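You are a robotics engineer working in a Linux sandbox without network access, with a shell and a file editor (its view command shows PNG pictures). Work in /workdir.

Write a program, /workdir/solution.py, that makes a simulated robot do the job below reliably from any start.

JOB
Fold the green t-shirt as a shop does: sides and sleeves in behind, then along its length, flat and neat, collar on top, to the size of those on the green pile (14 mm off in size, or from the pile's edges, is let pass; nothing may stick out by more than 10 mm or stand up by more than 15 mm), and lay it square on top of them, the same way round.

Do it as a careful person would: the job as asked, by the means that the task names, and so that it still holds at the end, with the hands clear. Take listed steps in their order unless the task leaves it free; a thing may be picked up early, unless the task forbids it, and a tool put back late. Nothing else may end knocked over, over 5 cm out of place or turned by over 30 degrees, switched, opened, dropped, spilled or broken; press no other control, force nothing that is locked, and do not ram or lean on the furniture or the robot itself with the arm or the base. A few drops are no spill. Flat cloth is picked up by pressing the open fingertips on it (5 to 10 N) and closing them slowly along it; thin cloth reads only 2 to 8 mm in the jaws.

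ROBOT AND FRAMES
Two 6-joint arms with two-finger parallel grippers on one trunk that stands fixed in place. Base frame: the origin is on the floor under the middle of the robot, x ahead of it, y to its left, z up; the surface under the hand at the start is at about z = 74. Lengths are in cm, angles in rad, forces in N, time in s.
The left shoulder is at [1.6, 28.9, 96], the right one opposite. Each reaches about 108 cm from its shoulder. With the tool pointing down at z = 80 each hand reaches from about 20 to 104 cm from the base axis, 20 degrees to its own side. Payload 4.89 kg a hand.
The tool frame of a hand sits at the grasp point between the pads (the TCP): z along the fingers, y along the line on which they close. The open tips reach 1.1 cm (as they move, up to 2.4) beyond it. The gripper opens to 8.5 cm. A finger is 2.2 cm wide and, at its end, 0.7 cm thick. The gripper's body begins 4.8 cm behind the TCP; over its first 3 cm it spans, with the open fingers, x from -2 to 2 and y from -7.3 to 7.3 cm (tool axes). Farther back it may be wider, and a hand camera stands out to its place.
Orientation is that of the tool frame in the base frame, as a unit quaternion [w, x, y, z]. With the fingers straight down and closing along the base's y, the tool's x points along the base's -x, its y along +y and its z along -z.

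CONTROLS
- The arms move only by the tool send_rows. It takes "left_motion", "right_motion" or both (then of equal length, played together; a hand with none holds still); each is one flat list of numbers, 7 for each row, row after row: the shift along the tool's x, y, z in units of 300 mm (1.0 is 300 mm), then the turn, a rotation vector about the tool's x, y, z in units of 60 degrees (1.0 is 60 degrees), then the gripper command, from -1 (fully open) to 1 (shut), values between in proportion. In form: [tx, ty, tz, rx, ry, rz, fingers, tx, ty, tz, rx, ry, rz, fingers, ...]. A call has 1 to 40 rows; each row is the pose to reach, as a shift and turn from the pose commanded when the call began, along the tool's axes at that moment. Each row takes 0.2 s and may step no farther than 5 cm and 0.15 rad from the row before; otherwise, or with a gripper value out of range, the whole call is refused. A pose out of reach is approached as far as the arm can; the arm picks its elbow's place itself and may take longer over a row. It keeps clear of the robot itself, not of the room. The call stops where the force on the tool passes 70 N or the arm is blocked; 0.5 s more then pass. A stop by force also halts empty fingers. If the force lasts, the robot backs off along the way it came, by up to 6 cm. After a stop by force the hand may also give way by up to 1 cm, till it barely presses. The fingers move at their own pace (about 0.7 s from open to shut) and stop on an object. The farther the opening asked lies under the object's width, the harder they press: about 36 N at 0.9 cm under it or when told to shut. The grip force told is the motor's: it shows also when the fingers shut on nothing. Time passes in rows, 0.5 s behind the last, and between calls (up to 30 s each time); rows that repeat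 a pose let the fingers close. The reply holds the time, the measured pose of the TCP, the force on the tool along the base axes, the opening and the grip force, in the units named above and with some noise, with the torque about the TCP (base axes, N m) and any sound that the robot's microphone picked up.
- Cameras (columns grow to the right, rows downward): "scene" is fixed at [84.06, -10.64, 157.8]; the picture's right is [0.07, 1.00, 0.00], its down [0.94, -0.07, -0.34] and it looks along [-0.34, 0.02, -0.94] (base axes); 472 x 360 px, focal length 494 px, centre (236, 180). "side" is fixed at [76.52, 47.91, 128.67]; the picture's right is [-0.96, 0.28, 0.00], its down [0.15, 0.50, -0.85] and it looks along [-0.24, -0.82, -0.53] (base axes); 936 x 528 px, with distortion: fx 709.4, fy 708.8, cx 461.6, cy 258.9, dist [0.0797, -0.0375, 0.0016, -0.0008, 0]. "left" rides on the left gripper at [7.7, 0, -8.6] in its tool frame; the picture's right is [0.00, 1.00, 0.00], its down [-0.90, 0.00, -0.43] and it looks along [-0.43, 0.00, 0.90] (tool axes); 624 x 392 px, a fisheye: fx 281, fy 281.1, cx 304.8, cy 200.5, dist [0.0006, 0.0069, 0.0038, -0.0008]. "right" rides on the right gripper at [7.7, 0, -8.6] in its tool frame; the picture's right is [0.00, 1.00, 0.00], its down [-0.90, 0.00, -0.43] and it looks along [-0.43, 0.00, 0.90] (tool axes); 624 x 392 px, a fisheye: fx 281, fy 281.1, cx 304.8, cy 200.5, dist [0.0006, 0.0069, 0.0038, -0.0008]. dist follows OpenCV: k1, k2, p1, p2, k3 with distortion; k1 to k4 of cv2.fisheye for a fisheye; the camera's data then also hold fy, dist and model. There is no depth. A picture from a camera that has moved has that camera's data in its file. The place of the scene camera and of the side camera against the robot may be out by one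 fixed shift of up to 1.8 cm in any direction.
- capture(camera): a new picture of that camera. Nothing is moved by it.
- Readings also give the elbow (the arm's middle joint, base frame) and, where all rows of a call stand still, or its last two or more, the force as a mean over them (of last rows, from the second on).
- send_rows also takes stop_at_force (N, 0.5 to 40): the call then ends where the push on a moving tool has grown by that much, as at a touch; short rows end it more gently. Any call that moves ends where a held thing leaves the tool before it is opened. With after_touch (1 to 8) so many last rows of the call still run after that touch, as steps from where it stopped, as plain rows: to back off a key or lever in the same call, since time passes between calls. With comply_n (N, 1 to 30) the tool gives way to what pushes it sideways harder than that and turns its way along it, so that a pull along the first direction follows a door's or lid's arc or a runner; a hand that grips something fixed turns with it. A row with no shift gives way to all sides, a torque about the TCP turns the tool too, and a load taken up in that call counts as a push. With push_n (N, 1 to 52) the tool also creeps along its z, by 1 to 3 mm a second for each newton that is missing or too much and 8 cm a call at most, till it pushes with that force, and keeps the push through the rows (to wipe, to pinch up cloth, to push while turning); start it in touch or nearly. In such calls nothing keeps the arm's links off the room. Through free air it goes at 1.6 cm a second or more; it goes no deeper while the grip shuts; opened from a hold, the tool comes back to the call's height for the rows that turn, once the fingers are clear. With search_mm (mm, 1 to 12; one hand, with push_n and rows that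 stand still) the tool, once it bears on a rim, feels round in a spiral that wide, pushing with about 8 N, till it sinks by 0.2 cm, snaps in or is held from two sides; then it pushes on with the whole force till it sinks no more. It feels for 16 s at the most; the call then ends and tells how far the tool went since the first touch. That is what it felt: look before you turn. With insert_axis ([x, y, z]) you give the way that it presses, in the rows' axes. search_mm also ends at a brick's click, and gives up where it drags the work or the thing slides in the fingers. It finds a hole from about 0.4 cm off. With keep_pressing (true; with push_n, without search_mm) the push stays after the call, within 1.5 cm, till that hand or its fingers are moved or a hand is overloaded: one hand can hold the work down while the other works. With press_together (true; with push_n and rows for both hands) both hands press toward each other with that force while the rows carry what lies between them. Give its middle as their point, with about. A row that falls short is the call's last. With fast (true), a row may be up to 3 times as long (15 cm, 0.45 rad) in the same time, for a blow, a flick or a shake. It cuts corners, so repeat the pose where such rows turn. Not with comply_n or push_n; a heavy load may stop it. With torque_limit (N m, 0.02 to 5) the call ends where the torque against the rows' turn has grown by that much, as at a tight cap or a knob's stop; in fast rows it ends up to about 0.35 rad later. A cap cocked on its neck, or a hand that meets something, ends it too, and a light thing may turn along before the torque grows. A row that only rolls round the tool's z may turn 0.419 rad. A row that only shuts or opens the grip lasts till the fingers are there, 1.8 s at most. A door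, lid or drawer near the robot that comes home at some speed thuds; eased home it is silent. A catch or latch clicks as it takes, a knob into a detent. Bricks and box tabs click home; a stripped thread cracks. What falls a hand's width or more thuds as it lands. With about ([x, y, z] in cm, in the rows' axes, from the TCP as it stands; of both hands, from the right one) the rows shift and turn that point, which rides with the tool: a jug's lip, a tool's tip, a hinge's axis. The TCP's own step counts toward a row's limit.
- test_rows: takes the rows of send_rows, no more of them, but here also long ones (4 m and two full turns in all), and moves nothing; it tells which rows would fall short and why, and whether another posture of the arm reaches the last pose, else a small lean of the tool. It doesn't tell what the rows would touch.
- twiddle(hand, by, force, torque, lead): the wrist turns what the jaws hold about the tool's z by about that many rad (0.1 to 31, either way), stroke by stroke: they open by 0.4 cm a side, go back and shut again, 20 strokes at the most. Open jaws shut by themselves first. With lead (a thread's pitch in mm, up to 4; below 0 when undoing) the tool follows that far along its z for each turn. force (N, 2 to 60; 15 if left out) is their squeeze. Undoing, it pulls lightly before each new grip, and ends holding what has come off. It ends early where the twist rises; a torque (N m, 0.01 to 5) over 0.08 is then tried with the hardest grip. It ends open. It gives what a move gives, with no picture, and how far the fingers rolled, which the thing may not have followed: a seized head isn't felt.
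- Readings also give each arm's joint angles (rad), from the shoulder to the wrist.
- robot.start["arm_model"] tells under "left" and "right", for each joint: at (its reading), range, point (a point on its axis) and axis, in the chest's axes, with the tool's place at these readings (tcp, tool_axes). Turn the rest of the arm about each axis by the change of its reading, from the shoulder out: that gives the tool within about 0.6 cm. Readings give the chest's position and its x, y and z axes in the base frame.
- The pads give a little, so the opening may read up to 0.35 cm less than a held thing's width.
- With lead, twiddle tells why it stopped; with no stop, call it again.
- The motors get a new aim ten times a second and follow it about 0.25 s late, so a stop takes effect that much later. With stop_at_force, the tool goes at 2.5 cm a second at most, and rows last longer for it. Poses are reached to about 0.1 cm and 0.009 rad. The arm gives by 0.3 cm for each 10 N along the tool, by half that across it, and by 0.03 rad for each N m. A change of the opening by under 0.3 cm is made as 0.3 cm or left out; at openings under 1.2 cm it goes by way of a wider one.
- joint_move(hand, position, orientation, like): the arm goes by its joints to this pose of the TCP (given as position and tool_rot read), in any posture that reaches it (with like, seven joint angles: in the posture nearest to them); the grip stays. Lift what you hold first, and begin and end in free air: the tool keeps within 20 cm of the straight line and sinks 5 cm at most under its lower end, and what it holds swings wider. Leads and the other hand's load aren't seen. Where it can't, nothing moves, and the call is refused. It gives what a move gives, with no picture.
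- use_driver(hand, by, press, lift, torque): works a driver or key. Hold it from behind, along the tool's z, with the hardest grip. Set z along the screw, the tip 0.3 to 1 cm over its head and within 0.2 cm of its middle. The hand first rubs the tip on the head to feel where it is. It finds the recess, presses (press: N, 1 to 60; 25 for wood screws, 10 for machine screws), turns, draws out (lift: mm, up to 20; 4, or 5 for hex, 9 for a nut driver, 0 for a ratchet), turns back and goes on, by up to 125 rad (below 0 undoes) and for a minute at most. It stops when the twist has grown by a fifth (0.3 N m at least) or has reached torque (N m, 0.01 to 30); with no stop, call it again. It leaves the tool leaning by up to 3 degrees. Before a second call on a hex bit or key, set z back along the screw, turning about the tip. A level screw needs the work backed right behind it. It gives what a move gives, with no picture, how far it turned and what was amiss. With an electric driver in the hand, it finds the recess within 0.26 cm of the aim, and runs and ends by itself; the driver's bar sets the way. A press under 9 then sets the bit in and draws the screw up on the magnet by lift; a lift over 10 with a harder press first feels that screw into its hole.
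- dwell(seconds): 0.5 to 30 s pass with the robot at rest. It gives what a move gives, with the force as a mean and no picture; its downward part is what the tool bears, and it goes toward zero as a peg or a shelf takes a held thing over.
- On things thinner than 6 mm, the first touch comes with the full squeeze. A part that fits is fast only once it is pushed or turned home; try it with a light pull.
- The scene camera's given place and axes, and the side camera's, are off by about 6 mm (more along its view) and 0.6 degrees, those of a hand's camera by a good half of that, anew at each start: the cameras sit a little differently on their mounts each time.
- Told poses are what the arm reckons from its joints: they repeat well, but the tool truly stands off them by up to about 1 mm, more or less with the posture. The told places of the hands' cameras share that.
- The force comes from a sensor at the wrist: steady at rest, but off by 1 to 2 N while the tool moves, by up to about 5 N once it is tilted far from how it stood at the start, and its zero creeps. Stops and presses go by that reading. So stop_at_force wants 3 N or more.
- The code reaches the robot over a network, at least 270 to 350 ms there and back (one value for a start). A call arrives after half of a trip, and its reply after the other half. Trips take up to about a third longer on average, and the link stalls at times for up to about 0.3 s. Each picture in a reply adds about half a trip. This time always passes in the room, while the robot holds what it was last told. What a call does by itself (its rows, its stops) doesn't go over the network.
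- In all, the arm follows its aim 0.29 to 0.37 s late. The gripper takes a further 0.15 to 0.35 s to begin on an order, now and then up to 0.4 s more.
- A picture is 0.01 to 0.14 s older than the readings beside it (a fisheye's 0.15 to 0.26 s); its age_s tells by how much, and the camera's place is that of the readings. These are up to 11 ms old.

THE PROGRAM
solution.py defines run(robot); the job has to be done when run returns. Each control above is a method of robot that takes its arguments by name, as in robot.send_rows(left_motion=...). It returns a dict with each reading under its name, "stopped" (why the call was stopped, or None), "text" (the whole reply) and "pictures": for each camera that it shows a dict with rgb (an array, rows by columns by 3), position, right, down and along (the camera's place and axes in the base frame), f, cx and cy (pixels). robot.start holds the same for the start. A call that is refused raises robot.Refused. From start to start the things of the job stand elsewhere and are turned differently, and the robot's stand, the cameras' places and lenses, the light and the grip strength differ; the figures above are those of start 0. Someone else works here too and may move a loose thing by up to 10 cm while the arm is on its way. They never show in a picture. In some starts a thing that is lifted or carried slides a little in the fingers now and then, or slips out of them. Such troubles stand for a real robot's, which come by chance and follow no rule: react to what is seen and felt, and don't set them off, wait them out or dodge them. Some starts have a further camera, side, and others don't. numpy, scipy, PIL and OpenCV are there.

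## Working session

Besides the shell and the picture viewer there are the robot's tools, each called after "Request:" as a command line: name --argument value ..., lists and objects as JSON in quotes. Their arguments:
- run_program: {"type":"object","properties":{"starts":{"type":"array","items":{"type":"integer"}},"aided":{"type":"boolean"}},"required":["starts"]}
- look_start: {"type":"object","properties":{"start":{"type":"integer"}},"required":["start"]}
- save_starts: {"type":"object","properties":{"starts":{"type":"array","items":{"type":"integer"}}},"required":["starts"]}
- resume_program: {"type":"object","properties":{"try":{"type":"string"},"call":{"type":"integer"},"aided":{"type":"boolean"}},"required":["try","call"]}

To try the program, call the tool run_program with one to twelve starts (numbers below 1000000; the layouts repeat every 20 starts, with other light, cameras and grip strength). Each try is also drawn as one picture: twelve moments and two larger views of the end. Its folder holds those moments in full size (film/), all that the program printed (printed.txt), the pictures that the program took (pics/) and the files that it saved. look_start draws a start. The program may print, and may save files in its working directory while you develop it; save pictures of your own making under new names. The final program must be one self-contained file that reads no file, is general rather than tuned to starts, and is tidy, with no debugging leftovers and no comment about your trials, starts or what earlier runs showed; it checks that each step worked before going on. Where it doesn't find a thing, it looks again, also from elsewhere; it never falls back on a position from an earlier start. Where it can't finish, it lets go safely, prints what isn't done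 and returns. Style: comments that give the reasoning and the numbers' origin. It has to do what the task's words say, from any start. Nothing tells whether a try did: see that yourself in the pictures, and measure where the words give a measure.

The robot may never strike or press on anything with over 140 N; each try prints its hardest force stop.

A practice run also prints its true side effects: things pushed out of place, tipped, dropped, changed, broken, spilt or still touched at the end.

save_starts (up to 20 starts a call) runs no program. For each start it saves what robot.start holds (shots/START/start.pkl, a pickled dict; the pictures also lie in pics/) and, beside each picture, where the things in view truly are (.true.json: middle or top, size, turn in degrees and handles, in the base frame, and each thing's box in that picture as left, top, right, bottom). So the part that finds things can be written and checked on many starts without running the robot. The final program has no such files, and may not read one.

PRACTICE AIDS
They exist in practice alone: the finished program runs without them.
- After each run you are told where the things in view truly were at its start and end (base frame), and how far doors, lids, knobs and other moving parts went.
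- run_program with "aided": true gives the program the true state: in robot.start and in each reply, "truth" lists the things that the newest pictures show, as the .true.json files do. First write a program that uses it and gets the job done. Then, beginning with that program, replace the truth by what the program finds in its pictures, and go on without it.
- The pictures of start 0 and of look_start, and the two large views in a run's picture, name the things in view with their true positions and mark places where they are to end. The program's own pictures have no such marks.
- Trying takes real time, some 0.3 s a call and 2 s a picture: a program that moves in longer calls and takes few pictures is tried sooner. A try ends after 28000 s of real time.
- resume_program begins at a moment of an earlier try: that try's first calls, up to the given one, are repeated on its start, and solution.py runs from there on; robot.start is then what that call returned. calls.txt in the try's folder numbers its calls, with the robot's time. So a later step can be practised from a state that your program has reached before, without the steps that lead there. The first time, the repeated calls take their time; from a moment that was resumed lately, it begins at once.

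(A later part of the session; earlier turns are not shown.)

```bash
cd /workdir && sed -n 1,420p main.py
```

```text
"""Fold the green t-shirt as a shop does and lay it square on the pile.

The shirt lies face up, and the sides have to go behind. So the steps are:
  1. turn the shirt over by its shoulders,
  2. fold in each side with its sleeve,
  3. fold the collar end over the hem, which brings the front up again,
  4. slide the packet to the pile's left, in line with it, and draw it up onto the pile,
  5. measure the result and square it up.
All places come from the hands' cameras. Lengths are in cm; angles are in rad unless named otherwise.
"""
from collections import Counter
from contextlib import suppress

import cv2
import numpy as np
from scipy import ndimage
from scipy.optimize import least_squares
from scipy.spatial import cKDTree
from scipy.spatial.distance import cdist
from scipy.spatial.transform import Rotation

HANDS = ("left", "right")
SIDE = {"left": 1, "right": -1}
UP = np.array([0.0, 0.0, 1.0])
DOWN = np.diag([-1.0, 1.0, -1.0])      # the tool's axes with the fingers down, closing along y
CAMERA = np.array([7.7, 0.0, -8.6])    # the hand camera's place in the tool frame
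CAMERA_AXES = ("right", "down", "along")
TABLE = 74.05                          # height of the table top
TIP, OPEN_TIP = 2.38, 1.1              # the shut and the wide-open fingertips lie this far beyond the TCP
OPEN = 8.5
HELD = 0.12                            # cloth reads 0.2 or more in the shut jaws, nothing reads 0


def mirrored(half):
    return np.array(half + [(s, -t) for s, t in half[::-1]], float)


# Outlines as (s, t): s runs toward the collar, t across to the left.
# The open shirt, from the hem: hem corner, armpit, the cuff's two ends, shoulder seam, collar, back of the neck.
SHIRT = mirrored([(0, 13.5), (20.6, 13.5), (19.2, 17.3), (26.3, 21.6), (31.9, 11.7), (34.4, 5.9), (35.7, 4.65),
                  (34.7, 2.6), (34.35, 0.5)])
# A folded shirt of the pile, from its middle: round from the fold by the left side, the collar and the right side.
FOLDED = np.array([(-8.7, 1.5), (-8.2, 5.6), (-7.55, 6.6), (-5.5, 7.4), (-1, 7.85), (3.8, 7.85), (6.6, 7.3), (7.6, 5.5),
                   (8.45, 4.6), (7.95, 3.2), (7.6, 0.5), (7.7, -1.8), (8.3, -3.5), (7.6, -4.4), (7.5, -5.8), (7, -7.2),
                   (4.5, -7.9), (-0.8, -7.9), (-7, -7.2), (-8.05, -6.2), (-8.8, -2.8)])
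WIDTH, LENGTH, PILE_TOP = 16.3, 17.8, 3.95
SHIRT_LENGTH = 35.4                    # from the hem to the collar's tips, as the camera reads it
HALF_HEM, HALF_YOKE = 7.5, 7.95        # where the side folds lie: narrower at the hem, which is to lie hidden below


class Trouble(Exception):
    """A move went wrong; the step may look again and have another go."""


class GiveUp(Exception):
    """The job cannot be finished."""


VERB = 4


def log(*words):
    print(*[np.round(w, 2).tolist() if isinstance(w, (float, np.ndarray)) else w for w in words], flush=True)


# ---------------------------------------------------------------- geometry

def unit(angle):
    return np.array([np.cos(angle), np.sin(angle), 0.0])


def wrap(angle):
    return (angle + np.pi) % (2 * np.pi) - np.pi


def tip_over(toward, degrees):
    """The turn that leans an upright thing toward a level direction."""
    return Rotation.from_rotvec(np.cross(UP, toward) * np.radians(degrees)).as_matrix()


def tool(yaw, toward=UP, degrees=0.0):
    """Fingers down and closing square to the direction yaw, then the wrist leaned toward a level direction."""
    return tip_over(toward, degrees) @ Rotation.from_rotvec(yaw * UP).as_matrix() @ DOWN


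class Frame:
    """Axes on the table: s along the direction yaw, t to its left, z up from the table top."""

    def __init__(self, x, y, yaw):
        self.origin, self.yaw = np.array([x, y, TABLE]), wrap(yaw)
        self.along, self.across = unit(yaw), unit(yaw + np.pi / 2)
        self.axes = np.array([self.along[:2], self.across[:2]])

    def __call__(self, s, t, z=0.0):
        return self.origin + s * self.along + t * self.across + z * UP

    def local(self, points):
        return (np.asarray(points)[..., :2] - self.origin[:2]) @ self.axes.T

    def world(self, st):
        return self.origin[:2] + np.asarray(st) @ self.axes

    def moved(self, s, t, turn=0.0):
        return Frame(*self.world([s, t]), self.yaw + turn)

    def __repr__(self):
        return f"({self.origin[0]:.2f}, {self.origin[1]:.2f}, {np.degrees(self.yaw):.1f} deg)"


def dense(polygon, gap=0.1):
    sides = zip(polygon, np.roll(polygon, -1, 0))
    return np.vstack([np.linspace(p, q, int(np.linalg.norm(q - p) / gap) + 1, endpoint=False) for p, q in sides])


# ---------------------------------------------------------------- the arms

class ArmModel:
    """One arm's joints, and its links as chains of balls: the robot itself doesn't keep the two hands apart."""

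    def __init__(self, model, chest):
        self.moving = [i for i, (low, high) in enumerate(model["range"]) if high > low]
        self.home, self.range, points, axes = (np.array(model[key], float)[self.moving] for key in ("at", "range", "point", "axis"))
        self.points, self.axes = points + chest, axes / np.linalg.norm(axes, axis=1)[:, None]
        self.rot = Rotation.from_matrix(np.array(model["tool_axes"]).T).as_matrix()
        self.tip = np.array(model["tcp"]) + chest + TIP * self.rot[:, 2]

    def forward(self, angles):
        """The fingertips' place, the tool's axes, and each joint's point and axis."""
        rot, shift, points, axes = np.eye(3), np.zeros(3), [], []
        turns = Rotation.from_rotvec(self.axes * (angles - self.home)[:, None]).as_matrix()
        for point, axis, turn in zip(self.points, self.axes, turns):
            points.append(rot @ point + shift)
            axes.append(rot @ axis)
            shift, rot = rot @ (point - turn @ point) + shift, rot @ turn
        return rot @ self.tip + shift, rot @ self.rot, np.array(points), np.array(axes)

    def solve(self, tip, rot, angles):
        """The joint angles for a pose, by damped least squares, and the error left (a rad counts as 20 cm)."""
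        for _ in range(40):
            now, now_rot, points, axes = self.forward(angles)
            error = np.r_[tip - now, 20 * Rotation.from_matrix(rot @ now_rot.T).as_rotvec()]
            if np.linalg.norm(error) < 0.05:
                break
            jacobian = np.vstack([np.cross(axes, now - points).T, 20 * axes.T])
            step = jacobian.T @ np.linalg.solve(jacobian @ jacobian.T + 0.5 * np.eye(6), error)
            angles = np.clip(angles + step * min(1, 0.25 / np.abs(step).max()), *self.range.T)
        return angles, np.linalg.norm(error)

    def balls(self, angles, jaw):
        """Rows of x, y, z and radius. The sizes are those of the links, housings, gripper and camera, rounded up."""
        tip, rot, (_, shoulder, elbow, wrist1, wrist2, _), _ = self.forward(angles)

        def hand(x, y, back):
            return tip + rot @ [x, y, -back]

        def housing(p, q):
            return p + 1.8 * (p - q) / np.linalg.norm(p - q), q, 4.3

        links = [(shoulder, elbow + wrist2 - wrist1, 6.0), (elbow, wrist1, 4.3), housing(wrist1, wrist2),
                 housing(wrist2, hand(0, 0, 26.6)), (hand(0, 0, 28.4), hand(0, 0, 11), 4.3),
                 (hand(0, -4.8, 10), hand(0, 4.8, 10), 2.2), (hand(-3.5, 0, 15), hand(8, 0, 12.5), 2.2)]
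        links += [(hand(0, side * (jaw / 2 + 0.4), 1.2), hand(0, side * (jaw / 2 + 2), 7), 1.2) for side in (-1, 1)]
        chains = [(np.linspace(p, q, int(np.linalg.norm(q - p) / (0.6 * r)) + 2), r) for p, q, r in links]
        return np.vstack([np.c_[chain, np.full(len(chain), r)] for chain, r in chains])


class Arms:
    """Moves given as poses (fingertips' place, tool axes, jaw opening) in the base frame.

    A way point is a dict of a pose for each hand that moves; under "rows" it may ask for a least number of rows.
    """

    def __init__(self, robot):
        self.robot, self.reply = robot, robot.start
        chest = np.array(robot.start["chest position"])
        self.models = {h: ArmModel(robot.start["arm_model"][h], chest) for h in HANDS}
        self.pose = {h: (*self.measured(h), self.opening(h)) for h in HANDS}
        self.camera_error = {h: np.zeros(6) for h in HANDS}

    def measured(self, hand):
        w, x, y, z = self.reply[hand + "_tool_rot"]
        rot = Rotation.from_quat([x, y, z, w]).as_matrix()
        return np.array(self.reply[hand + "_position"]) + TIP * rot[:, 2], rot

    def opening(self, hand):
        return self.reply[hand + "_width"]

    def paths(self, ways, step):
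        """Each hand's pose for every row: at most step cm and 0.14 rad apart, within the limits of send_rows."""
        now = {h: self.pose[h] for h in HANDS if h in ways[0]}
        paths = {h: [] for h in now}
        for way in ways:
            spin = {h: Rotation.from_matrix(now[h][1].T @ way[h][1]).as_rotvec() for h in now}
            rows = max(max(np.linalg.norm(way[h][0] - now[h][0]) / step, np.linalg.norm(spin[h]) / 0.14) for h in now)
            rows = max(int(np.ceil(rows - 1e-6)), way.get("rows", 1))
            for h, (tip, rot, jaw) in now.items():
                paths[h] += [(tip + f * (way[h][0] - tip), rot @ Rotation.from_rotvec(f * spin[h]).as_matrix(),
                              jaw + f * (way[h][2] - jaw)) for f in np.arange(1, rows + 1) / rows]
                now[h] = paths[h][-1]
        return paths

    def rehearse(self, paths):
        """The least gap between the two arms along these paths, and the most by which a pose is out of reach."""
        angles = {h: np.array(self.reply[h + "_joint angles"])[self.models[h].moving] for h in HANDS}
        balls = {h: self.models[h].balls(angles[h], self.pose[h][2]) for h in HANDS}
        gap, miss = np.inf, 0.0
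        for poses in zip(*paths.values()):
            for h, (tip, rot, jaw) in zip(paths, poses):
                angles[h], error = self.models[h].solve(tip, rot, angles[h])
                balls[h], miss = self.models[h].balls(angles[h], jaw), max(miss, error)
            a, b = balls.values()
            gap = min(gap, (cdist(a[:, :3], b[:, :3]) - a[:, 3:] - b[:, 3]).min())
        return gap, miss

    def rows(self, hand, path):
        tip0, rot0, _ = self.pose[hand]
        rows = [np.r_[rot0.T @ (tip - tip0 - TIP * (rot - rot0)[:, 2]) / 30,
                      Rotation.from_matrix(rot0.T @ rot).as_rotvec() / (np.pi / 3),
                      np.clip(1 - 2 * jaw / OPEN, -1, 1)] for tip, rot, jaw in path]
        return np.ravel(rows).tolist()

    def move(self, *ways, step=4.5, **options):
        paths = self.paths(ways, step)
        gap, miss = self.rehearse(paths)
        if gap < 0.3 or miss > 0.5:
            raise Trouble("the arms would meet" if gap < 0.3 else "a pose is out of reach")
        for first in range(0, len(next(iter(paths.values()))), 40):
            self.send({h: path[first:first + 40] for h, path in paths.items()}, options)

    def send(self, paths, options, again=2):
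        self.reply = self.robot.send_rows(**{h + "_motion": self.rows(h, path) for h, path in paths.items()}, **options)
        pushing = "push_n" in options
        short = not pushing and any(np.linalg.norm(self.measured(h)[0] - path[-1][0]) > 1.5 for h, path in paths.items())
        failed = self.reply["stopped"] or (short and "an arm fell short of its pose")
        for h, path in paths.items():
            self.pose[h] = path[-1]
            if failed or pushing:
                # A pushing arm stands above the pose it is told, by 0.03 cm for each newton and a little more.
                tip, rot = self.measured(h)
                self.pose[h] = (tip - 0.05 * options.get("push_n", 0) * UP, rot, path[-1][2])
        if failed and "left the tool" in failed and again:
            # Open fingers that lift off cloth are stopped as if they had lost it. And where cloth has slipped from one
            # hand, the other still has to lay it down. So the path is finished, and the step checks the jaws afterward.
            reached = np.argmin(sum(np.linalg.norm([tip - self.pose[h][0] for tip, _, _ in paths[h]], axis=1) for h in paths))
            rest = self.paths([dict(zip(paths, poses)) for poses in list(zip(*paths.values()))[reached:]], 4.5)
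            self.send({h: path[:40] for h, path in rest.items()}, options, again - 1)
        elif failed:
            raise Trouble(failed)

    def travel(self, goals):
        """Through free air to these poses: together, or one hand after the other where that leaves more room."""
        now = {h: self.pose[h] for h in goals}
        plans = [[goals]] + [[{**now, h: goals[h]}, goals] for h in goals if len(goals) > 1]
        best, room = plans[0], -np.inf
        for plan in plans:
            gap = self.rehearse(self.paths(plan, 4.5))[0]
            if gap > room + 0.5:
                best, room = plan, gap
            if room > 4:
                break
        self.move(*best)

    def picture(self, hand):
        return corrected({**self.capture(hand), "jaw": self.opening(hand)}, self.camera_error[hand])

    def capture(self, hand):
        return self.robot.capture(camera=hand)["pictures"][hand]


def resting(hand):
    return np.array([48.0, 28.0 * SIDE[hand], TABLE + 28]), DOWN, OPEN


def fingertips(place, yaw, toward=UP, lean=0.0):
    """The pose that sets the wide-open fingertips on a place. Leaned, they touch with an edge, 1.1 cm off their middle."""
    rot = tool(yaw, toward, lean)
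    return place - rot @ [-1.1 * np.sign(round(rot[2, 0], 3)), 0, OPEN_TIP - TIP], rot, OPEN


def rest(arms):
    arms.travel({h: resting(h) for h in HANDS})


def withdraw(arms):
    """From wherever a step broke off: opens the jaws a little, lifts the hands out of the cloth and takes them back."""
    def raised(hand, by):
        tip, rot, jaw = arms.pose[hand]
        return np.r_[tip[:2], max(tip[2], min(tip[2] + by, TABLE + 20))], rot, max(jaw, 2.2)

    for by in (0, 12):
        with suppress(Trouble):
            arms.move({**{h: raised(h, by) for h in HANDS}, "rows": 4}, step=2.5)
    with suppress(Trouble):
        rest(arms)


def look_from(arms, eye, rot):
    """A picture by the right hand's camera from this place, with the left arm out of the way."""
    arms.travel({"left": resting("left"), "right": (eye - rot @ CAMERA + TIP * rot[:, 2], rot, OPEN)})
    arms.move({"right": arms.pose["right"], "rows": 2})    # a picture is up to 0.26 s old
    return arms.picture("right")


def look_wide(arms, place, height=45):
    """With the tool upright the camera sees from 14 degrees behind it to the fingertips, 38 degrees ahead."""
    return look_from(arms, np.array([place[0] - 0.25 * height, place[1], TABLE + height]), DOWN)


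def look_down(arms, place, z):
    """Straight down on something z high. The wrist is to the camera's left, which keeps the arm off the wall."""
    return look_from(arms, np.array([place[0], place[1], TABLE + z + 33]), tool(np.pi / 2, unit(np.pi / 2), 25.5))


# ---------------------------------------------------------------- seeing

def corrected(pic, error):
    """The picture with its camera shifted and turned by six numbers, taken along the camera's own axes."""
    axes = np.array([pic[key] for key in CAMERA_AXES])
    turned = Rotation.from_rotvec(error[3:]).as_matrix() @ axes
    return {**pic, "position": pic["position"] + error[:3] @ axes, **dict(zip(CAMERA_AXES, turned))}


def project(pic, points):
    """Where points appear in a hand's fisheye picture, and whether they are in view and clear of the fingers."""
    x, y, z = ((points - pic["position"]) @ pic[key] for key in CAMERA_AXES)
    r = np.hypot(x, y) + 1e-9
    angle = np.arctan2(r, z)
    bent = angle * np.polyval(list(pic["dist"])[::-1] + [1], angle ** 2)
    u, v = pic["cx"] + pic["f"] * bent * x / r, pic["cy"] + pic["fy"] * bent * y / r
    rows, cols = pic["rgb"].shape[:2]
    seen = (angle < 1.02) & (u > 1) & (u < cols - 2) & (v > 1) & (v < rows - 2)    # the lens's circle ends at 1.05 rad
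    # Follow each ray to the fingers' front, middle and back; they widen from the tips toward the palm.
    tool_x, tool_z = -0.90 * y - 0.43 * z, -0.43 * y + 0.90 * z
    for face in (1.6, 0.0, -1.6):
        k = (face - CAMERA[0]) / np.minimum(tool_x, -1e-6)
        back = (OPEN_TIP if pic["jaw"] > 8 else TIP) + 0.5 - (CAMERA[2] + k * tool_z)
        out = np.abs(k * x) - pic["jaw"] / 2
        seen &= ~((back > 0) & ((out > -0.6) | (back > 4.5)) & (out < 1.8 + 0.7 * back))
    return u.astype(np.float32), v.astype(np.float32), seen


class TopView:
    """Pictures laid onto the level plane z above the table, each cell from the nearest camera, and sorted by colour."""

    def __init__(self, pics, middle, half, z, cell=0.1):
        self.middle, self.half, self.z, self.cell = middle, half, z, cell
        self.xy = np.stack(np.meshgrid(*(middle[i] + np.arange(-half[i], half[i], cell) for i in (0, 1)), indexing="ij"), -1)
        points = np.dstack([self.xy, np.full(self.xy.shape[:2], TABLE + z)])
        self.rgb, self.slant = np.zeros(points.shape, np.float32), np.full(points.shape[:2], np.inf)
        for pic in pics:
            u, v, seen = project(pic, points)
            slant = np.linalg.norm(self.xy - pic["position"][:2], axis=-1) / (pic["position"][2] - TABLE - z)
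            use = seen & (slant < self.slant)
            smooth = cv2.GaussianBlur(pic["rgb"].astype(np.float32), (0, 0), 0.7)
            self.rgb[use], self.slant[use] = cv2.remap(smooth, u, v, cv2.INTER_LINEAR)[use], slant[use]
        self.seen = np.isfinite(self.slant)
        # Colours are taken against the wood's, as the brightest part of the view, so light and colour cast drop out.
        # Then log(G/R) is 0.4 for the cloth; log(G/B) is about 0 for it, less for the robot and more for yellow things.
        logs = np.log(self.rgb + 4)
        wood = np.median(logs[self.seen & (logs[..., 0] >= np.percentile(logs[..., 0][self.seen], 65))], axis=0)
        red, green, blue = np.moveaxis(logs - wood, -1, 0)
        cloth = self.seen & (green - red > 0.18) & (green - blue > -0.25) & (green > -2.1)
        filled = ndimage.binary_fill_holes(ndimage.binary_opening(cloth, iterations=self.cells(0.2)))
        self.green = ndimage.binary_dilation(filled)    # blur with the brighter wood takes about a cell off the rim
        self.print = filled & ~cloth & (red > -0.4)
        self.table = self.seen & ~self.green & (np.abs(green - red) < 0.1) & (np.abs(red - blue) < 0.2) & (green > -1.0)

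    def cells(self, length):
        return max(1, round(length / self.cell))

    def area(self, mask):
        return mask.sum() * self.cell ** 2

    def within(self, frame, polygon, margin=0.0):
        """The cells in a polygon or up to margin outside it."""
        mask = np.zeros(self.seen.shape, np.uint8)
        cv2.fillPoly(mask, [np.round((frame.world(polygon) - self.xy[0, 0]) / self.cell).astype(np.int32)[:, ::-1].copy()], 1)
        return ndimage.distance_transform_edt(mask == 0) * self.cell <= margin

    def patch(self, place, barred=False):
        """The green patch that has most of itself within 10 cm of a place."""
        labels, _ = ndimage.label(self.green & ~np.asarray(barred))
        near = labels[(np.linalg.norm(self.xy - place[:2], axis=-1) < 10) & (labels > 0)]
        if len(near) * self.cell ** 2 < 20:
            raise Trouble("no cloth is seen where it was expected")
        return labels == np.bincount(near).argmax()

    def rim(self, mask):
        """Points along a patch's border where that is against the table, and not against the robot or the unseen."""
        border = (mask & ndimage.binary_dilation(~self.green)) | (~self.green & ndimage.binary_dilation(mask))
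        return self.xy[border & ndimage.binary_dilation(self.table, iterations=self.cells(0.8))
                       & ndimage.binary_erosion(self.seen, iterations=self.cells(0.4))]

    def match(self, mask, polygon):
        """The frame in which a polygon covers most of a mask and has least of it in a band of 2 cm around it."""
        grid, reach = 0.5, int((np.linalg.norm(polygon - polygon.mean(0), axis=1).max() + 3) / 0.5)
        small = cv2.resize(mask.astype(np.float32), None, fx=self.cell / grid, fy=self.cell / grid, interpolation=cv2.INTER_AREA)
        small, best = np.pad(small, reach), (-np.inf, None)
        for yaw in np.radians(np.arange(0, 360, 6)):
            corners = Frame(0, 0, yaw).world(polygon - polygon.mean(0)) / grid + reach
            shape = cv2.fillPoly(np.zeros((2 * reach + 1,) * 2, np.float32), [np.round(corners).astype(np.int32)[:, ::-1].copy()], 1)
            score = cv2.matchTemplate(small, 2 * shape - cv2.dilate(shape, np.ones((9, 9))), cv2.TM_CCORR)
            if score.max() > best[0]:
                place = self.xy[0, 0] + grid * np.array(np.unravel_index(score.argmax(), score.shape))
                best = score.max(), Frame(*place, yaw).moved(*-polygon.mean(0))
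        return best[1]


def gauge(polygon, cell=0.05):
    """A function that tells how far points lie outside a polygon; inside it is below zero."""
    low, high = polygon.min(0) - 6, polygon.max(0) + 6
    inside = np.zeros(((high - low) / cell).astype(int), np.uint8)
    cv2.fillPoly(inside, [np.round((polygon - low) / cell).astype(np.int32)[:, ::-1].copy()], 1)
    outward, inward = (cv2.distanceTransform(side, cv2.DIST_L2, cv2.DIST_MASK_PRECISE) for side in (1 - inside, inside))
    field = cv2.GaussianBlur((outward - inward).astype(float), (0, 0), 1.5) * cell
    return lambda st: ndimage.map_coordinates(field, ((st - low) / cell).T, order=1, mode="nearest")


def fit(rim, polygon, guess):
    """The frame that lays a polygon best on border points, and how far each point then lies from it."""
```

```bash
cd /workdir && sed -n 420,700p main.py
```

```text
    """The frame that lays a polygon best on border points, and how far each point then lies from it."""
    gaps, rim = gauge(polygon), rim[::max(1, len(rim) // 800)]
    if len(rim) < 50:
        raise Trouble("too little of the cloth's edge is in view")
    best = least_squares(lambda p: gaps(Frame(*p).local(rim)), [*guess.origin[:2], guess.yaw],
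                         loss="cauchy", f_scale=0.4, x_scale=[1, 1, 0.05], max_nfev=60)
    return Frame(*best.x), np.abs(best.fun)


def calibrate(arms, shirt, pics):
    """Finds how the right hand's camera sits on its mount, which may put things out by 1 cm. Tells whether it could.

    Seen with the hand turned either way, the open shirt's outline seems to lie in different places unless that is right.
    """
    middle, gaps, rays = np.minimum(shirt(18, 0), (61, 4, TABLE)), gauge(SHIRT), []    # farther off is out of reach
    pics = pics + [look_from(arms, middle + 32 * UP - 9 * unit(yaw), tool(yaw)) for yaw in (-1.5, 1.5)]
    for pic in pics:
        view = TopView([pic], shirt(18, 0), (26, 28), 0.2, 0.125)
        rim = view.rim(view.green & view.within(shirt, SHIRT, 2))[::3]
        ray = np.c_[rim, np.full(len(rim), TABLE + 0.2)] - pic["position"]
        rays.append(ray[np.hypot(ray[:, 0], ray[:, 1]) < -0.9 * ray[:, 2]] @ np.array([pic[key] for key in CAMERA_AXES]).T)

    def misfit(p):
        parts = [p[:3], 50 * p[3:6]]    # the error is expected to be some 0.3 cm and 0.006 rad
        for pic, ray in zip(pics, rays):
            pic = corrected(pic, p[:6])
            ray = ray @ np.array([pic[key] for key in CAMERA_AXES])
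            parts.append(gaps(Frame(*p[6:]).local(pic["position"] + ray * (TABLE + 0.2 - pic["position"][2]) / ray[:, 2:])))
        return np.concatenate(parts)

    best = least_squares(misfit, [0] * 6 + [*shirt.origin[:2], shirt.yaw], loss="soft_l1", f_scale=0.3,
                         x_scale=[1, 1, 1, 0.02, 0.02, 0.02, 1, 1, 0.05], max_nfev=60)
    agreed = len(best.fun) > 600 and np.percentile(np.abs(best.fun), 85) < 0.4
    log("  camera", best.x[:3], np.degrees(best.x[3:6]), len(best.fun), np.percentile(np.abs(best.fun), 85))
    if agreed:
        arms.camera_error["right"] = best.x[:6]
    return agreed


class Cloth:
    """A green patch of a top view, measured in a frame."""

    def __init__(self, view, mask, frame):
        self.view, self.mask, self.frame = view, mask, frame
        self.st = frame.local(view.xy[mask])

    def reaches(self, axis, sign, low, high):
        """How far it reaches along s (axis 0) or t (axis 1), for each half centimetre from low to high of the other."""
        stripe = np.floor((self.st[:, 1 - axis] - low) / 0.5)
        ends = [(sign * self.st[stripe == i, axis]).max() for i in range(round((high - low) / 0.5)) if (stripe == i).any()]
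        if not ends:
            raise Trouble("part of the shirt is not where it should be")
        return np.array(ends) + self.view.cell / 2

    def edge(self, axis, sign, low, high):
        return sign * np.median(self.reaches(axis, sign, low, high))

    def collar_tips(self):
        return np.array([self.reaches(0, 1, low, low + 4.5).max() for low in (-7, 2.5)])

    def has_moved(self, pics):
        """Whether new pictures show cloth for table, or table for cloth, in bands wider than its height explains."""
        old = self.view
        new = TopView(pics, old.middle, old.half, old.z, old.cell)
        own, other = (ndimage.distance_transform_edt(~mask) * old.cell for mask in (self.mask, old.green & ~self.mask))
        changed = (self.mask & ~old.print & new.table) | (old.table & new.green & (own < 3) & (other > 4))
        changed &= new.slant < 1.1
        wide = ndimage.binary_opening(changed, iterations=old.cells(0.8))
        if old.area(wide) > VERB:
            log("  moved?", old.area(changed), old.area(wide), "of", old.area(self.mask & (new.slant < 1.1)))
        return old.area(wide) > 12


class Packet(Cloth):
    """A folded shirt: its frame stands in its middle, square to its two sides and its fold."""

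    def __init__(self, view, mask, frame):
        for _ in range(3):
            Cloth.__init__(self, view, mask, frame)
            left, right, fold = self.reaches(1, 1, -6, 5), self.reaches(1, -1, -6, 5), self.reaches(0, -1, -6, 6)
            slopes = [np.polyfit(0.5 * np.arange(len(ends)), ends, 1)[0] for ends in (left, -right, fold)]
            collar = np.mean(self.collar_tips())
            self.width, self.length = np.median(left) + np.median(right), collar + np.median(fold)
            frame = frame.moved((collar - np.median(fold)) / 2, (np.median(left) - np.median(right)) / 2, np.arctan(np.mean(slopes)))
        Cloth.__init__(self, view, mask, frame)


def collar_ahead(frame, marks):
    """A folded shirt is nearly square. Its print lies on the half toward the fold, which tells the collar end."""
    if not len(marks):
        return frame
    return min((frame.moved(0, 0, k * np.pi / 2) for k in range(4)), key=lambda turned: turned.local(marks)[:, 0].mean())


def see_folded(arms, place, z):
    """A folded shirt from straight above, z being the height at which it is widest: the view, its patch, its rough frame."""
    for _ in range(3):
        view = TopView([look_down(arms, place, z)], place, (24, 24), z)
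        mask = view.patch(place)
        eye, place = place, view.xy[mask].mean(0)
        if np.linalg.norm(place - eye[:2]) < 2:
            break
    yaw = np.radians(cv2.minAreaRect(view.xy[mask].astype(np.float32))[2])
    return view, mask, collar_ahead(Frame(*place, yaw), view.xy[view.print & mask])


def see_packet(arms, guess, z):
    packet = Packet(*see_folded(arms, guess.origin, z))
    log("  packet", packet.frame, packet.width, packet.length, np.diff(packet.collar_tips())[0])
    return packet


def see_pile(arms, guess):
    view, mask, rough = see_folded(arms, guess.origin, PILE_TOP - 0.75)
    frame, gaps = fit(view.rim(mask), FOLDED, rough)
    log("  pile", frame, np.percentile(gaps, 90))
    if np.percentile(gaps, 90) > 1:
        raise Trouble("the pile's outline is not clear")
    return Cloth(view, mask, frame)


def survey(arms):
    """Finds the open shirt and the pile. Gives their frames and the places of all else that isn't bare table."""
    pics, found = [], None
    for places in ([(45, -12), (75, -12)], [(45, 10), (75, 10), (60, -25)], [(45, -5), (75, -5), (60, -25)]):
        pics = [look_wide(arms, place) for place in places] + ([] if found else pics)
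        view = TopView(pics, (60, -5), (42, 58), 0.3, 0.25)
        raised = TopView(pics, (60, -5), (42, 58), PILE_TOP - 1, 0.25)
        with suppress(Trouble):
            shirt = fit(view.rim(view.green), SHIRT, view.match(view.green, SHIRT))[0]
            pile = raised.match(raised.green & ~raised.within(shirt, SHIRT, 3), FOLDED)
            if view.green[view.within(shirt, SHIRT)].mean() > 0.85 and raised.green[raised.within(pile, FOLDED)].mean() > 0.85:
                others = ndimage.binary_opening(view.seen & ~view.table & ~view.green, iterations=view.cells(1))
                found = shirt, collar_ahead(pile, raised.xy[raised.print & raised.within(pile, FOLDED)]), view.xy[others]
                if calibrate(arms, shirt, pics):
                    break
    if not found:
        raise GiveUp("the open shirt and the pile were not both found")
    return found


def outline(sides_in):
    """The shirt's outline with none, the left or both of its sides folded in."""
    s, t = dense(SHIRT, 0.5).T
    half = np.interp(s, [2, 26], [HALF_HEM, HALF_YOKE])
    return np.c_[s, np.clip(t, -half if sides_in > 1 else None, half if sides_in else np.inf)]


class Shirt(Cloth):
    """The shirt before its last fold, in a frame that stands at the middle of its hem."""

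    def __init__(self, view, mask, guess):
        fits, rim = [], view.rim(mask)
        for sides_in in range(3):
            polygon = outline(sides_in)
            rough = view.match(mask, polygon)
            if sides_in == 2 and abs(wrap(rough.yaw - guess.yaw)) > np.pi / 2:    # a strip's two ends are much alike
                rough = rough.moved(SHIRT_LENGTH, 0, np.pi)
            frame = fit(rim, polygon, rough)[0]
            inside = view.within(frame, polygon) & view.seen
            fits.append(((inside & mask).sum() / (inside | mask).sum(), sides_in, frame))
        self.likeness, self.sides_in, frame = max(fits, key=lambda entry: entry[0])
        Cloth.__init__(self, view, mask, frame)
        self.face_up = view.area(view.print & mask) > 6    # the print has some 15 cm2
        self.hem, self.collar = self.edge(0, -1, -6, 6), np.mean(self.collar_tips())


def see_shirt(arms, guess, pile):
    middle = guess(18, 0)
    for _ in range(3):
        view = TopView([look_wide(arms, middle)], middle, (32, 34), 0.35, 0.125)
        # The pile is green too. From over the shirt its top seems to lie farther off than its foot, never nearer.
        shirt = Shirt(view, view.patch(middle, barred=view.within(pile, FOLDED, 1.0)), guess)
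        eye, middle = middle, shirt.frame(18, 0)
        if np.linalg.norm(middle - eye) < 3.5:
            break
    log("  shirt", shirt.frame, shirt.sides_in, shirt.likeness, shirt.collar - shirt.hem)
    return shirt


# ---------------------------------------------------------------- handling cloth

def pinch(arms, watched, grips, width, force=7, top=0.5):
    """Takes the cloth's edge. grips gives for each hand the place to hold, the way out over the edge and the tool's axes.

    The inner finger stands still on the place. The outer one starts beyond the edge and slides in along the table,
    so every layer is pushed up between the pads. top is the height from which the hand feels its way down.
    """
    def above(z):
        return {h: (place + out * width / 2 + z * UP, rot, width) for h, (place, out, rot) in grips.items()}

    arms.travel(above(top + 9))
    arms.move({**above(top + 9), "rows": 2})
    pics = [arms.picture(h) for h in grips]
    if any(cloth.has_moved(pics) for cloth in watched):
        raise Trouble("something has been moved")
    arms.move(above(top + 0.2), step=3)
    arms.move({**above(top + 0.2), "rows": 7}, push_n=force)
    shut = {h: (arms.pose[h][0] - out * (width / 2 - 0.15), arms.pose[h][1], 0.0) for h, (_, out, _) in grips.items()}
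    arms.move({**shut, "rows": 8}, {**shut, "rows": 2}, push_n=force)
    check_held(arms, grips)


def check_held(arms, hands):
    if min(arms.opening(h) for h in hands) < HELD:
        raise Trouble("the cloth is not in the jaws")


def let_go(arms, ways_out):
    """Opens a little and draws each hand off its way, so that the pinched edge unrolls after it; then straightens up."""
    def off(out, up, keep_lean):
        poses = {}
        for h, way in ways_out.items():
            tip, rot, _ = held[h]
            lean = Rotation.align_vectors([-UP], [rot[:, 2]])[0].as_rotvec()
            poses[h] = (tip + out * way + up * UP, Rotation.from_rotvec((1 - keep_lean) * lean).as_matrix() @ rot, 2.2)
        return poses

    held = dict(arms.pose)
    arms.move({**off(0, 0.4, 1), "rows": 2}, {**off(0, 0.4, 1), "rows": 2}, off(2.6, 3, 0.85), off(2.6, 10, 0.3), step=2.5)


def swing(arms, travels, inward, lean, end_height, fullness, tilts):
    """Carries held edges over a fold: each by its travel, along half an ellipse that is fullness as high as a circle.

    The wrists lean ahead toward the end, so the edge is laid down rather than curled back; tilts leans them aside too.
    """
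    held, ways = dict(arms.pose), []
    for f in np.arange(1, 9) / 8:
        late, way = max(0.0, (f - 0.3) / 0.7), {}
        for h, travel in travels.items():
            tip, rot, _ = held[h]
            height = end_height * f + (fullness * travel / 2 + 0.5) * np.sin(f * np.pi)
            tip = np.r_[tip[:2], TABLE + height] + inward * travel * (1 - np.cos(f * np.pi)) / 2
            way[h] = (tip, tip_over(tilts.get(h, UP), 8 * late) @ tip_over(inward, lean * late) @ rot, 0.0)
        ways.append(way)
    arms.move(*ways, step=2)
    let_go(arms, {h: inward for h in travels})


def slide(arms, route, z=0.0):
    """Presses the open fingertips on a packet and slides it through these frames: cloth holds on them, not on the table."""
    def at(frame, height):
        return {"right": fingertips(frame(0, 0, height), frame.yaw)}

    arms.travel(at(route[0], z + 8))
    arms.move(at(route[0], z + 1.3), step=2)
    arms.move({**at(route[0], z + 1.3), "rows": 6}, push_n=3)
    height = arms.pose["right"][0][2] - TABLE + TIP - OPEN_TIP
    arms.move(*[at(frame, height) for frame in route[1:]], {**at(route[-1], height), "rows": 2}, step=1.2, push_n=3)
    arms.move(at(route[-1], z + 10), step=2.5)


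def over_packet(frame, s, t, z, lean, rows=1):
    """A way point with the right hand's open fingertips in line along a packet, and the wrist leaned to its left."""
    return {"right": fingertips(frame(s, t, z), frame.yaw + np.pi / 2, frame.across, lean), "rows": rows}


def pat(arms, frame, z, lean):
    """Creases the folds of a packet that lies at the height z with the open fingertips, which takes 1 cm off its loops.

    The stack gives to about 0.6 cm; aiming 0.4 cm lower makes some 10 N.
    """
    def at(s, t, height, rows=1):
        return over_packet(frame, s, t, z + height, lean, rows)

    spots = [(-2.7, 6.4), (-0.3, 6.4), (2.0, 6.4), (1.2, 2), (1.2, -2), (2.0, -6.4), (-0.3, -6.4), (-2.7, -6.4), (-2.9, -2), (-2.9, 2)]
    arms.travel({"right": at(*spots[0], 7)["right"]})
    for s, t in spots:
        arms.move(at(s, t, 4.4), at(s, t, 4.4), at(s, t, 0.2, 2), at(s, t, 0.2, 2))
        arms.move(at(s, t, 4.4))
    arms.move(at(0, 0, 9))


# ---------------------------------------------------------------- the steps

SLOPE = np.radians(29.5)        # of the shoulder line
HOLD_S, HOLD_T = 27.75, 15.0    # 2 cm in from the shoulder line, midway along the sleeve
STAGE = 23.0                    # the packet waits this far to the left of the pile's middle
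WALL_LEAN = 25                  # degrees to the left, which keeps the right arm within the pile's own right edge
```

```bash
cd /workdir && sed -n 700,924p main.py
```

```text
def choose_place(pile, others):
    """Where to lay the shirt face down: hem away from the robot, as near the middle as the other things allow."""
    things = cKDTree(np.vstack([others, pile.world(dense(FOLDED * 1.08, 0.5))]))
    places = [Frame(72.5, y, np.pi) for y in np.arange(-6, 8.1, 0.5)]

    def worth(place):
        return min(things.query(place.world(dense(SHIRT, 0.5)))[0].min(), 4) - 0.15 * abs(place.origin[1])

    return max(places, key=worth)


def turn_over(arms, shirt, place):
    """Lifts the shirt by its shoulders, lets the hem touch down and lays it toward the robot, face down."""
    def holding(frame, s, z, rolled, leaned, spread):
        """The tools turn with the cloth: leaned over the shoulder line, and rolled about the line between the hands."""
        poses = {}
        for h in HANDS:
            out = frame.yaw + SIDE[h] * SLOPE
            rot = tip_over(-frame.along, rolled) @ tool(out - SIDE[h] * np.pi / 2, unit(out), leaned)
            poses[h] = (frame(s, SIDE[h] * (HOLD_T + spread), z), rot, 0.0)
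        return poses

    start, end = shirt.frame, place.moved(0, 0, np.pi)
    pinch(arms, [shirt], {h: (tip, unit(start.yaw + SIDE[h] * SLOPE), rot)
                          for h, (tip, rot, _) in holding(start, HOLD_S, 0, 0, 0, 0).items()}, 3.2)
    hang = holding(end, 3.5, HOLD_S + 2, 135, 95, 0.7)
    arms.move(holding(start, HOLD_S - 1, 3, 30, 25, 0), holding(start, HOLD_S - 3, 9, 60, 50, 0.3),
              holding(start, HOLD_S - 6, 22, 95, 75, 0.5), holding(end, 0, HOLD_S + 2.5, 135, 95, 0.7), hang,
              {**hang, "rows": 3}, step=2.5)
    arms.move(holding(end, -0.5, HOLD_S - 1, 135, 95, 0.7), holding(end, -11, HOLD_S - 7.5, 135, 95, 0.7),
              holding(end, 7.5 - HOLD_S, 12, 145, 108, 0.7), holding(end, 1.8 - HOLD_S, 5, 165, 132, 0.5),
              holding(end, -0.2 - HOLD_S, 1.5, 172, 141, 0.4), step=2)
    let_go(arms, {h: unit(place.yaw - SIDE[h] * SLOPE) for h in HANDS})
    return place


def smooth(arms, shirt):
    """Pulls out a ridge that the swag between the hands has left: one hand holds the hem, the other strokes the yoke."""
    def at(shift, z):
        return {h: fingertips(shirt.frame(s, 0, z), shirt.frame.yaw + np.pi) for h, s in (("left", 4), ("right", 27.5 + shift))}

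    by = SHIRT_LENGTH - (shirt.collar - shirt.hem) + 0.6
    arms.travel(at(0, 6))
    arms.move(at(0, 0.6))
    arms.move({**at(0, 0.6), "rows": 6}, push_n=4)
    z = np.mean([arms.pose[h][0][2] for h in HANDS]) - TABLE + TIP - OPEN_TIP
    arms.move(at(by, z), {**at(by, z), "rows": 2}, step=0.8, push_n=4)
    arms.move(at(by, 8))


def fold_side(arms, shirt, side):
    """Folds in one side of the face-down shirt: one hand takes the corner of the hem, the other the sleeve's tip."""
    frame, out = shirt.frame, side * shirt.frame.across
    near = "left" if out[1] > 0 else "right"    # the arms cross least where the side's own one takes the sleeve
    far = HANDS[near == "left"]
    hem_t = side * shirt.edge(1, side, shirt.hem + 1, shirt.hem + 4) - 2.1
    tip = shirt.st[np.argmax(shirt.st @ [0.25, side * 0.97])]
    sleeve_t = side * tip[1] - 2.5
    rot = tool(frame.yaw + np.pi)
    pinch(arms, [shirt], {far: (frame(shirt.hem + 2, side * hem_t), out, rot), near: (frame(tip[0] - 0.6, side * sleeve_t), out, rot)}, 3.0)
    swing(arms, {far: 2 * (hem_t - HALF_HEM + 0.15), near: 2 * (sleeve_t - HALF_YOKE)}, -out, 42, 1.3, 0.8, {near: frame.along})
    rest(arms)


def far_hand(frame):
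    """The hand that reaches farthest along a frame's line."""
    return "left" if frame.origin[1] > 1 else "right"


def fold_length(arms, strip):
    """Carries the collar over to the hem. One wide pinch below the neck also clamps both sleeves, which cross there."""
    frame, hem, collar = strip.frame, strip.hem, strip.collar
    middle = (strip.edge(1, 1, collar - 12, collar - 3) + strip.edge(1, -1, collar - 12, collar - 3)) / 2
    log("  strip", middle, strip.reaches(1, 1, 2, 29)[::17], strip.reaches(1, -1, 2, 29)[::17])
    # The wrist leans outward so that the outer finger reaches the table while the inner one stands on six layers.
    hand, rot = far_hand(frame), tool(frame.yaw - np.pi / 2, frame.along, 8)
    rest(arms)
    pinch(arms, [strip], {hand: (frame(collar - 7.5, middle), frame.along, rot)}, 7.2, force=8, top=0.3)
    swing(arms, {hand: collar - hem - 12.85}, -frame.along, 45, 3, 0.95, {})
    return frame.moved(hem + LENGTH / 2 - 2.4, middle, np.pi)


def stroke_collar(arms, frame):
    """Tips over a collar that has stayed curled back: one hand holds the fold, the other strokes out over the collar."""
    stroker = far_hand(frame)
    holder = HANDS[stroker == "left"]

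    def at(s, z, lifted=0.0):
        return {holder: fingertips(frame(-5.5, 0, 0.4 + lifted), frame.yaw, -frame.along, 40),
                stroker: fingertips(frame(s, 0, z + lifted), frame.yaw, frame.along, 20 - s)}

    rest(arms)
    arms.travel(at(0.5, 2.6, 8))
    arms.move(at(0.5, 2.6), {**at(0.5, 2.6), "rows": 2}, at(6, 2.0), at(11, 1.4), step=1.5)
    arms.move(at(11, 1.4, 8), step=2.5)
    rest(arms)


def line_up(arms, packet, pile):
    """Slides the packet over the table to the pile's left, never nearer to the pile than it ends."""
    s, t = pile.local(packet.origin)
    route = [packet, pile.moved(0, STAGE)]
    if t < STAGE - 2 and abs(s) > 5:
        route.insert(1, pile.moved(np.clip(s, -18, 18), STAGE))
    slide(arms, route)


def draw_onto_pile(arms, packet, pile):
    """Takes the middle of the packet's right edge and draws it up onto the pile. Hung free, it would spring open."""
    def at(t, z, lean, jaw=0.0):
        return {"right": (pile.frame(0.35, t, z), tool(pile.frame.yaw, pile.frame.across, lean), jaw)}

    hold, out = 3.1 - packet.width / 2, -packet.frame.across
    pinch(arms, [packet, pile], {"right": (packet.frame(0.35, hold), out, tool(packet.frame.yaw, out, 10))}, 4.4, force=6, top=0.7)
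    log("  held", arms.opening("right"))
    if arms.opening("right") < 0.5:    # both halves read 0.6 to 0.8 cm, the upper one alone about half of that
        let_go(arms, {"right": out})
        raise Trouble("the lower half is not in the jaws")
    t, end = pile.frame.local(arms.pose["right"][0])[1], hold - 0.35
    arms.move(at(t - 1.5, 4, 0), at(t - 4.5, 8, 0), at(9, 11, 0), at(5, 13, 5), at(1.2, 14.7, 12), at(-1.2, 13.6, 18),
              at(hold + 1.5, 10.5, 26), step=1.5)
    arms.move(at(end + 0.4, PILE_TOP + 3, 28), at(end, PILE_TOP + 1.2, 28), step=1)
    arms.move({**at(end - 1, PILE_TOP + 2, 28, 4), "rows": 4}, {**at(end - 1, PILE_TOP + 2, 28, 4), "rows": 2},
              at(end - 1.3, PILE_TOP + 6, 28, 4), at(end + 4, PILE_TOP + 14, 28, 4), step=2.5)
    return pile.frame


def nudge(arms, frame, goal):
    """Shifts the packet a little on the pile, under the open fingertips."""
    def at(where, height, rows=1):
        return over_packet(where, 0, 0, PILE_TOP + height, WALL_LEAN, rows)

    arms.travel({"right": at(frame, 7)["right"]})
    arms.move(at(frame, 0.35), at(frame, 0.35, 3), at(goal, 0.35, 6), at(goal, 0.35, 3), step=2)
    arms.move(at(goal, 9), step=2.5)


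# ---------------------------------------------------------------- the job

class Tries(Counter):
    """Counts the goes at each step. A step that breaks off is let go of, so that the next look can decide anew."""

    def go(self, limit, step, arms, *arguments):
        self[step] += 1
        if self[step] > limit:
            raise GiveUp(f"{step.__name__.replace('_', ' ')} did not work in {limit} goes")
        try:
            return step(arms, *arguments)
        except Trouble as trouble:
            print(f"Broke off {step.__name__.replace('_', ' ')}: {trouble}")
            withdraw(arms)
            return None


def fold(arms, frame, pile, others):
    """Looks at the shirt and does the step that its shape calls for, up to the last fold. Gives the packet's frame."""
    tries = Tries()
    while True:
        shirt = see_shirt(arms, frame, pile)
        frame = shirt.frame
        if shirt.likeness < 0.75:
            raise GiveUp("the shirt lies crumpled")
        if shirt.face_up:
            frame = tries.go(4, turn_over, arms, shirt, choose_place(pile, others)) or frame
        elif not shirt.sides_in and shirt.collar - shirt.hem < SHIRT_LENGTH - 0.6 and tries[smooth] < 2:
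            tries.go(2, smooth, arms, shirt)
        elif shirt.sides_in < 2:
            tries.go(6, fold_side, arms, shirt, -1 if shirt.sides_in else 1)
        elif packet := tries.go(3, fold_length, arms, shirt):
            return packet


def flatten(arms, frame):
    """Sees that the collar lies flat, and creases the folds."""
    tries = Tries()
    packet = see_packet(arms, frame, 2.0)
    while tries[stroke_collar] < 2 and (packet.length < 16.8 or np.ptp(packet.collar_tips()) > 0.7):
        tries.go(2, stroke_collar, arms, packet.frame)
        packet = see_packet(arms, packet.frame, 2.0)
    tries.go(1, pat, arms, packet.frame, 0, 0)
    return packet.frame


def move_to_pile(arms, frame, pile_frame):
    """Lines the packet up beside the pile and draws it on top. Gives the pile's frame."""
    tries = Tries()
    while True:
        pile = see_pile(arms, pile_frame)
        packet = see_packet(arms, frame, 1.3)
        frame, pile_frame = packet.frame, pile.frame
        off, skew = pile_frame.local(frame.origin) - [0, STAGE], np.degrees(wrap(frame.yaw - pile_frame.yaw))
        if np.abs(off).max() > 0.8 or abs(skew) > 2:
            tries.go(4, line_up, arms, frame, pile_frame)
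            frame = pile_frame.moved(0, STAGE)
        elif tries.go(3, draw_onto_pile, arms, packet, pile):
            return pile_frame


def square_up(arms, pile):
    """Measures the laid packet against the pile's rectangle, and shifts it till it lies in the middle."""
    for goes_left in (2, 1, 0):
        view, mask, _ = see_folded(arms, pile.origin, PILE_TOP + 1.1)
        packet, st = Packet(view, mask, pile), pile.local(view.xy[mask])
        low, high = np.percentile(st, [0.1, 99.9], axis=0)
        off, skew = (low + high) / 2, wrap(packet.frame.yaw - pile.yaw)
        log("  laid", low, high, np.degrees(skew))
        if not goes_left or (np.abs(off).max() < 0.25 and abs(np.degrees(skew)) < 2):
            break
        nudge(arms, pile.moved(*off, skew), pile)


def run(robot):
    arms = Arms(robot)
    try:
        shirt, pile, others = survey(arms)
        packet = flatten(arms, fold(arms, shirt, pile, others))
        pile = move_to_pile(arms, packet, pile)
        see_packet(arms, pile, PILE_TOP + 1.3)
        pat(arms, pile, PILE_TOP, WALL_LEAN)
        square_up(arms, pile)
    except (GiveUp, Trouble, robot.Refused) as reason:
        print("The shirt is not folded and on the pile:", reason)
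    withdraw(arms)
```

```bash
cd /workdir && cat dev/fin.py && python3 dev/fin.py 050 400 3
```

```text
# fin.py run [px] [n]: the last n straight-down views in the true pile frame, with the pile's rectangle and +1 cm; side view too if n<0
import sys,glob,json,re; sys.path.insert(0,'.'); sys.path.insert(0,'dev')
from main import *
from lib import loadpic
px=int(sys.argv[2]) if len(sys.argv)>2 else 400; ims=[]; H=11.5
for D in sorted(glob.glob('runs/'+sys.argv[1]+'*')):
    st=int(D.split('start')[1]); A=sum((json.load(open(f))['things'] for f in glob.glob(f'shots/{st%20}/pics/*.true.json')),[])
    T=max((t for t in A if t['name'].startswith('folded')),key=lambda t:t['centre'][2]); tf=Frame(*T['centre'][:2],np.radians(T['yaw']+90))
    m=re.search(r'camera (\[.*?\]) (\[.*?\])',open(D+'/printed.txt').read()); e=np.r_[eval(m[1]),np.radians(eval(m[2]))] if m else np.zeros(6)
    c=[c for c in map(loadpic,sorted(glob.glob(D+'/pics/*right.png'))[-4:]) if c['along'][2]<-0.99][-1]; c['jaw']=8.5; c=corrected(c,e)
    g=np.linspace(H,-H,px); S,Tt=np.meshgrid(g,g,indexing='ij'); u,v,_=project(c,np.dstack([tf.world(np.dstack([S,Tt])),np.full(S.shape,TABLE+5.1)]))
    im=cv2.remap(c['rgb'],u,v,cv2.INTER_CUBIC).astype(float); im=np.clip(im*200/np.percentile(im[...,1],90),0,255); im=(255*(im/255)**0.7).astype(np.uint8)
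    P=lambda p:np.round((H-np.array(p)[:,::-1])*px/2/H).astype(np.int32)
    for k,col in ((0,(255,255,0)),(1,(255,0,0))): cv2.polylines(im,[P([(a*(8.9+k),b*(8.15+k)) for a,b in((1,1),(1,-1),(-1,-1),(-1,1))])],True,col)
    V=TopView([c],tf.origin,(16,16),5.1); L=tf.local(V.xy[V.patch(tf.origin)])
    txt='%d s %.1f %.1f t %.1f %.1f'%(st,L[:,0].min(),L[:,0].max(),L[:,1].max(),L[:,1].min()); print(txt)
    cv2.putText(im,txt,(3,14),0,0.5,(0,0,255),1); ims.append(im)
n=min(len(ims),int(sys.argv[3]) if len(sys.argv)>3 else 4)
while len(ims)%n: ims.append(ims[0]*0)
cv2.imwrite('dev/s.png',np.vstack([np.hstack(ims[i:i+n]) for i in range(0,len(ims),n)])[:,:,::-1])
49 s -8.8 9.0 t 8.0 -8.3
50 s -9.1 9.4 t 7.8 -8.2
51 s -8.8 9.1 t 8.5 -7.8
52 s -8.9 8.9 t 8.4 -9.4
53 s -9.1 9.0 t 7.9 -8.6
55 s -9.1 9.0 t 8.5 -9.2
57 s -8.7 9.0 t 8.7 -7.9
58 s -9.1 9.0 t 9.0 -8.4
59 s -8.7 8.9 t 8.2 -9.8
```

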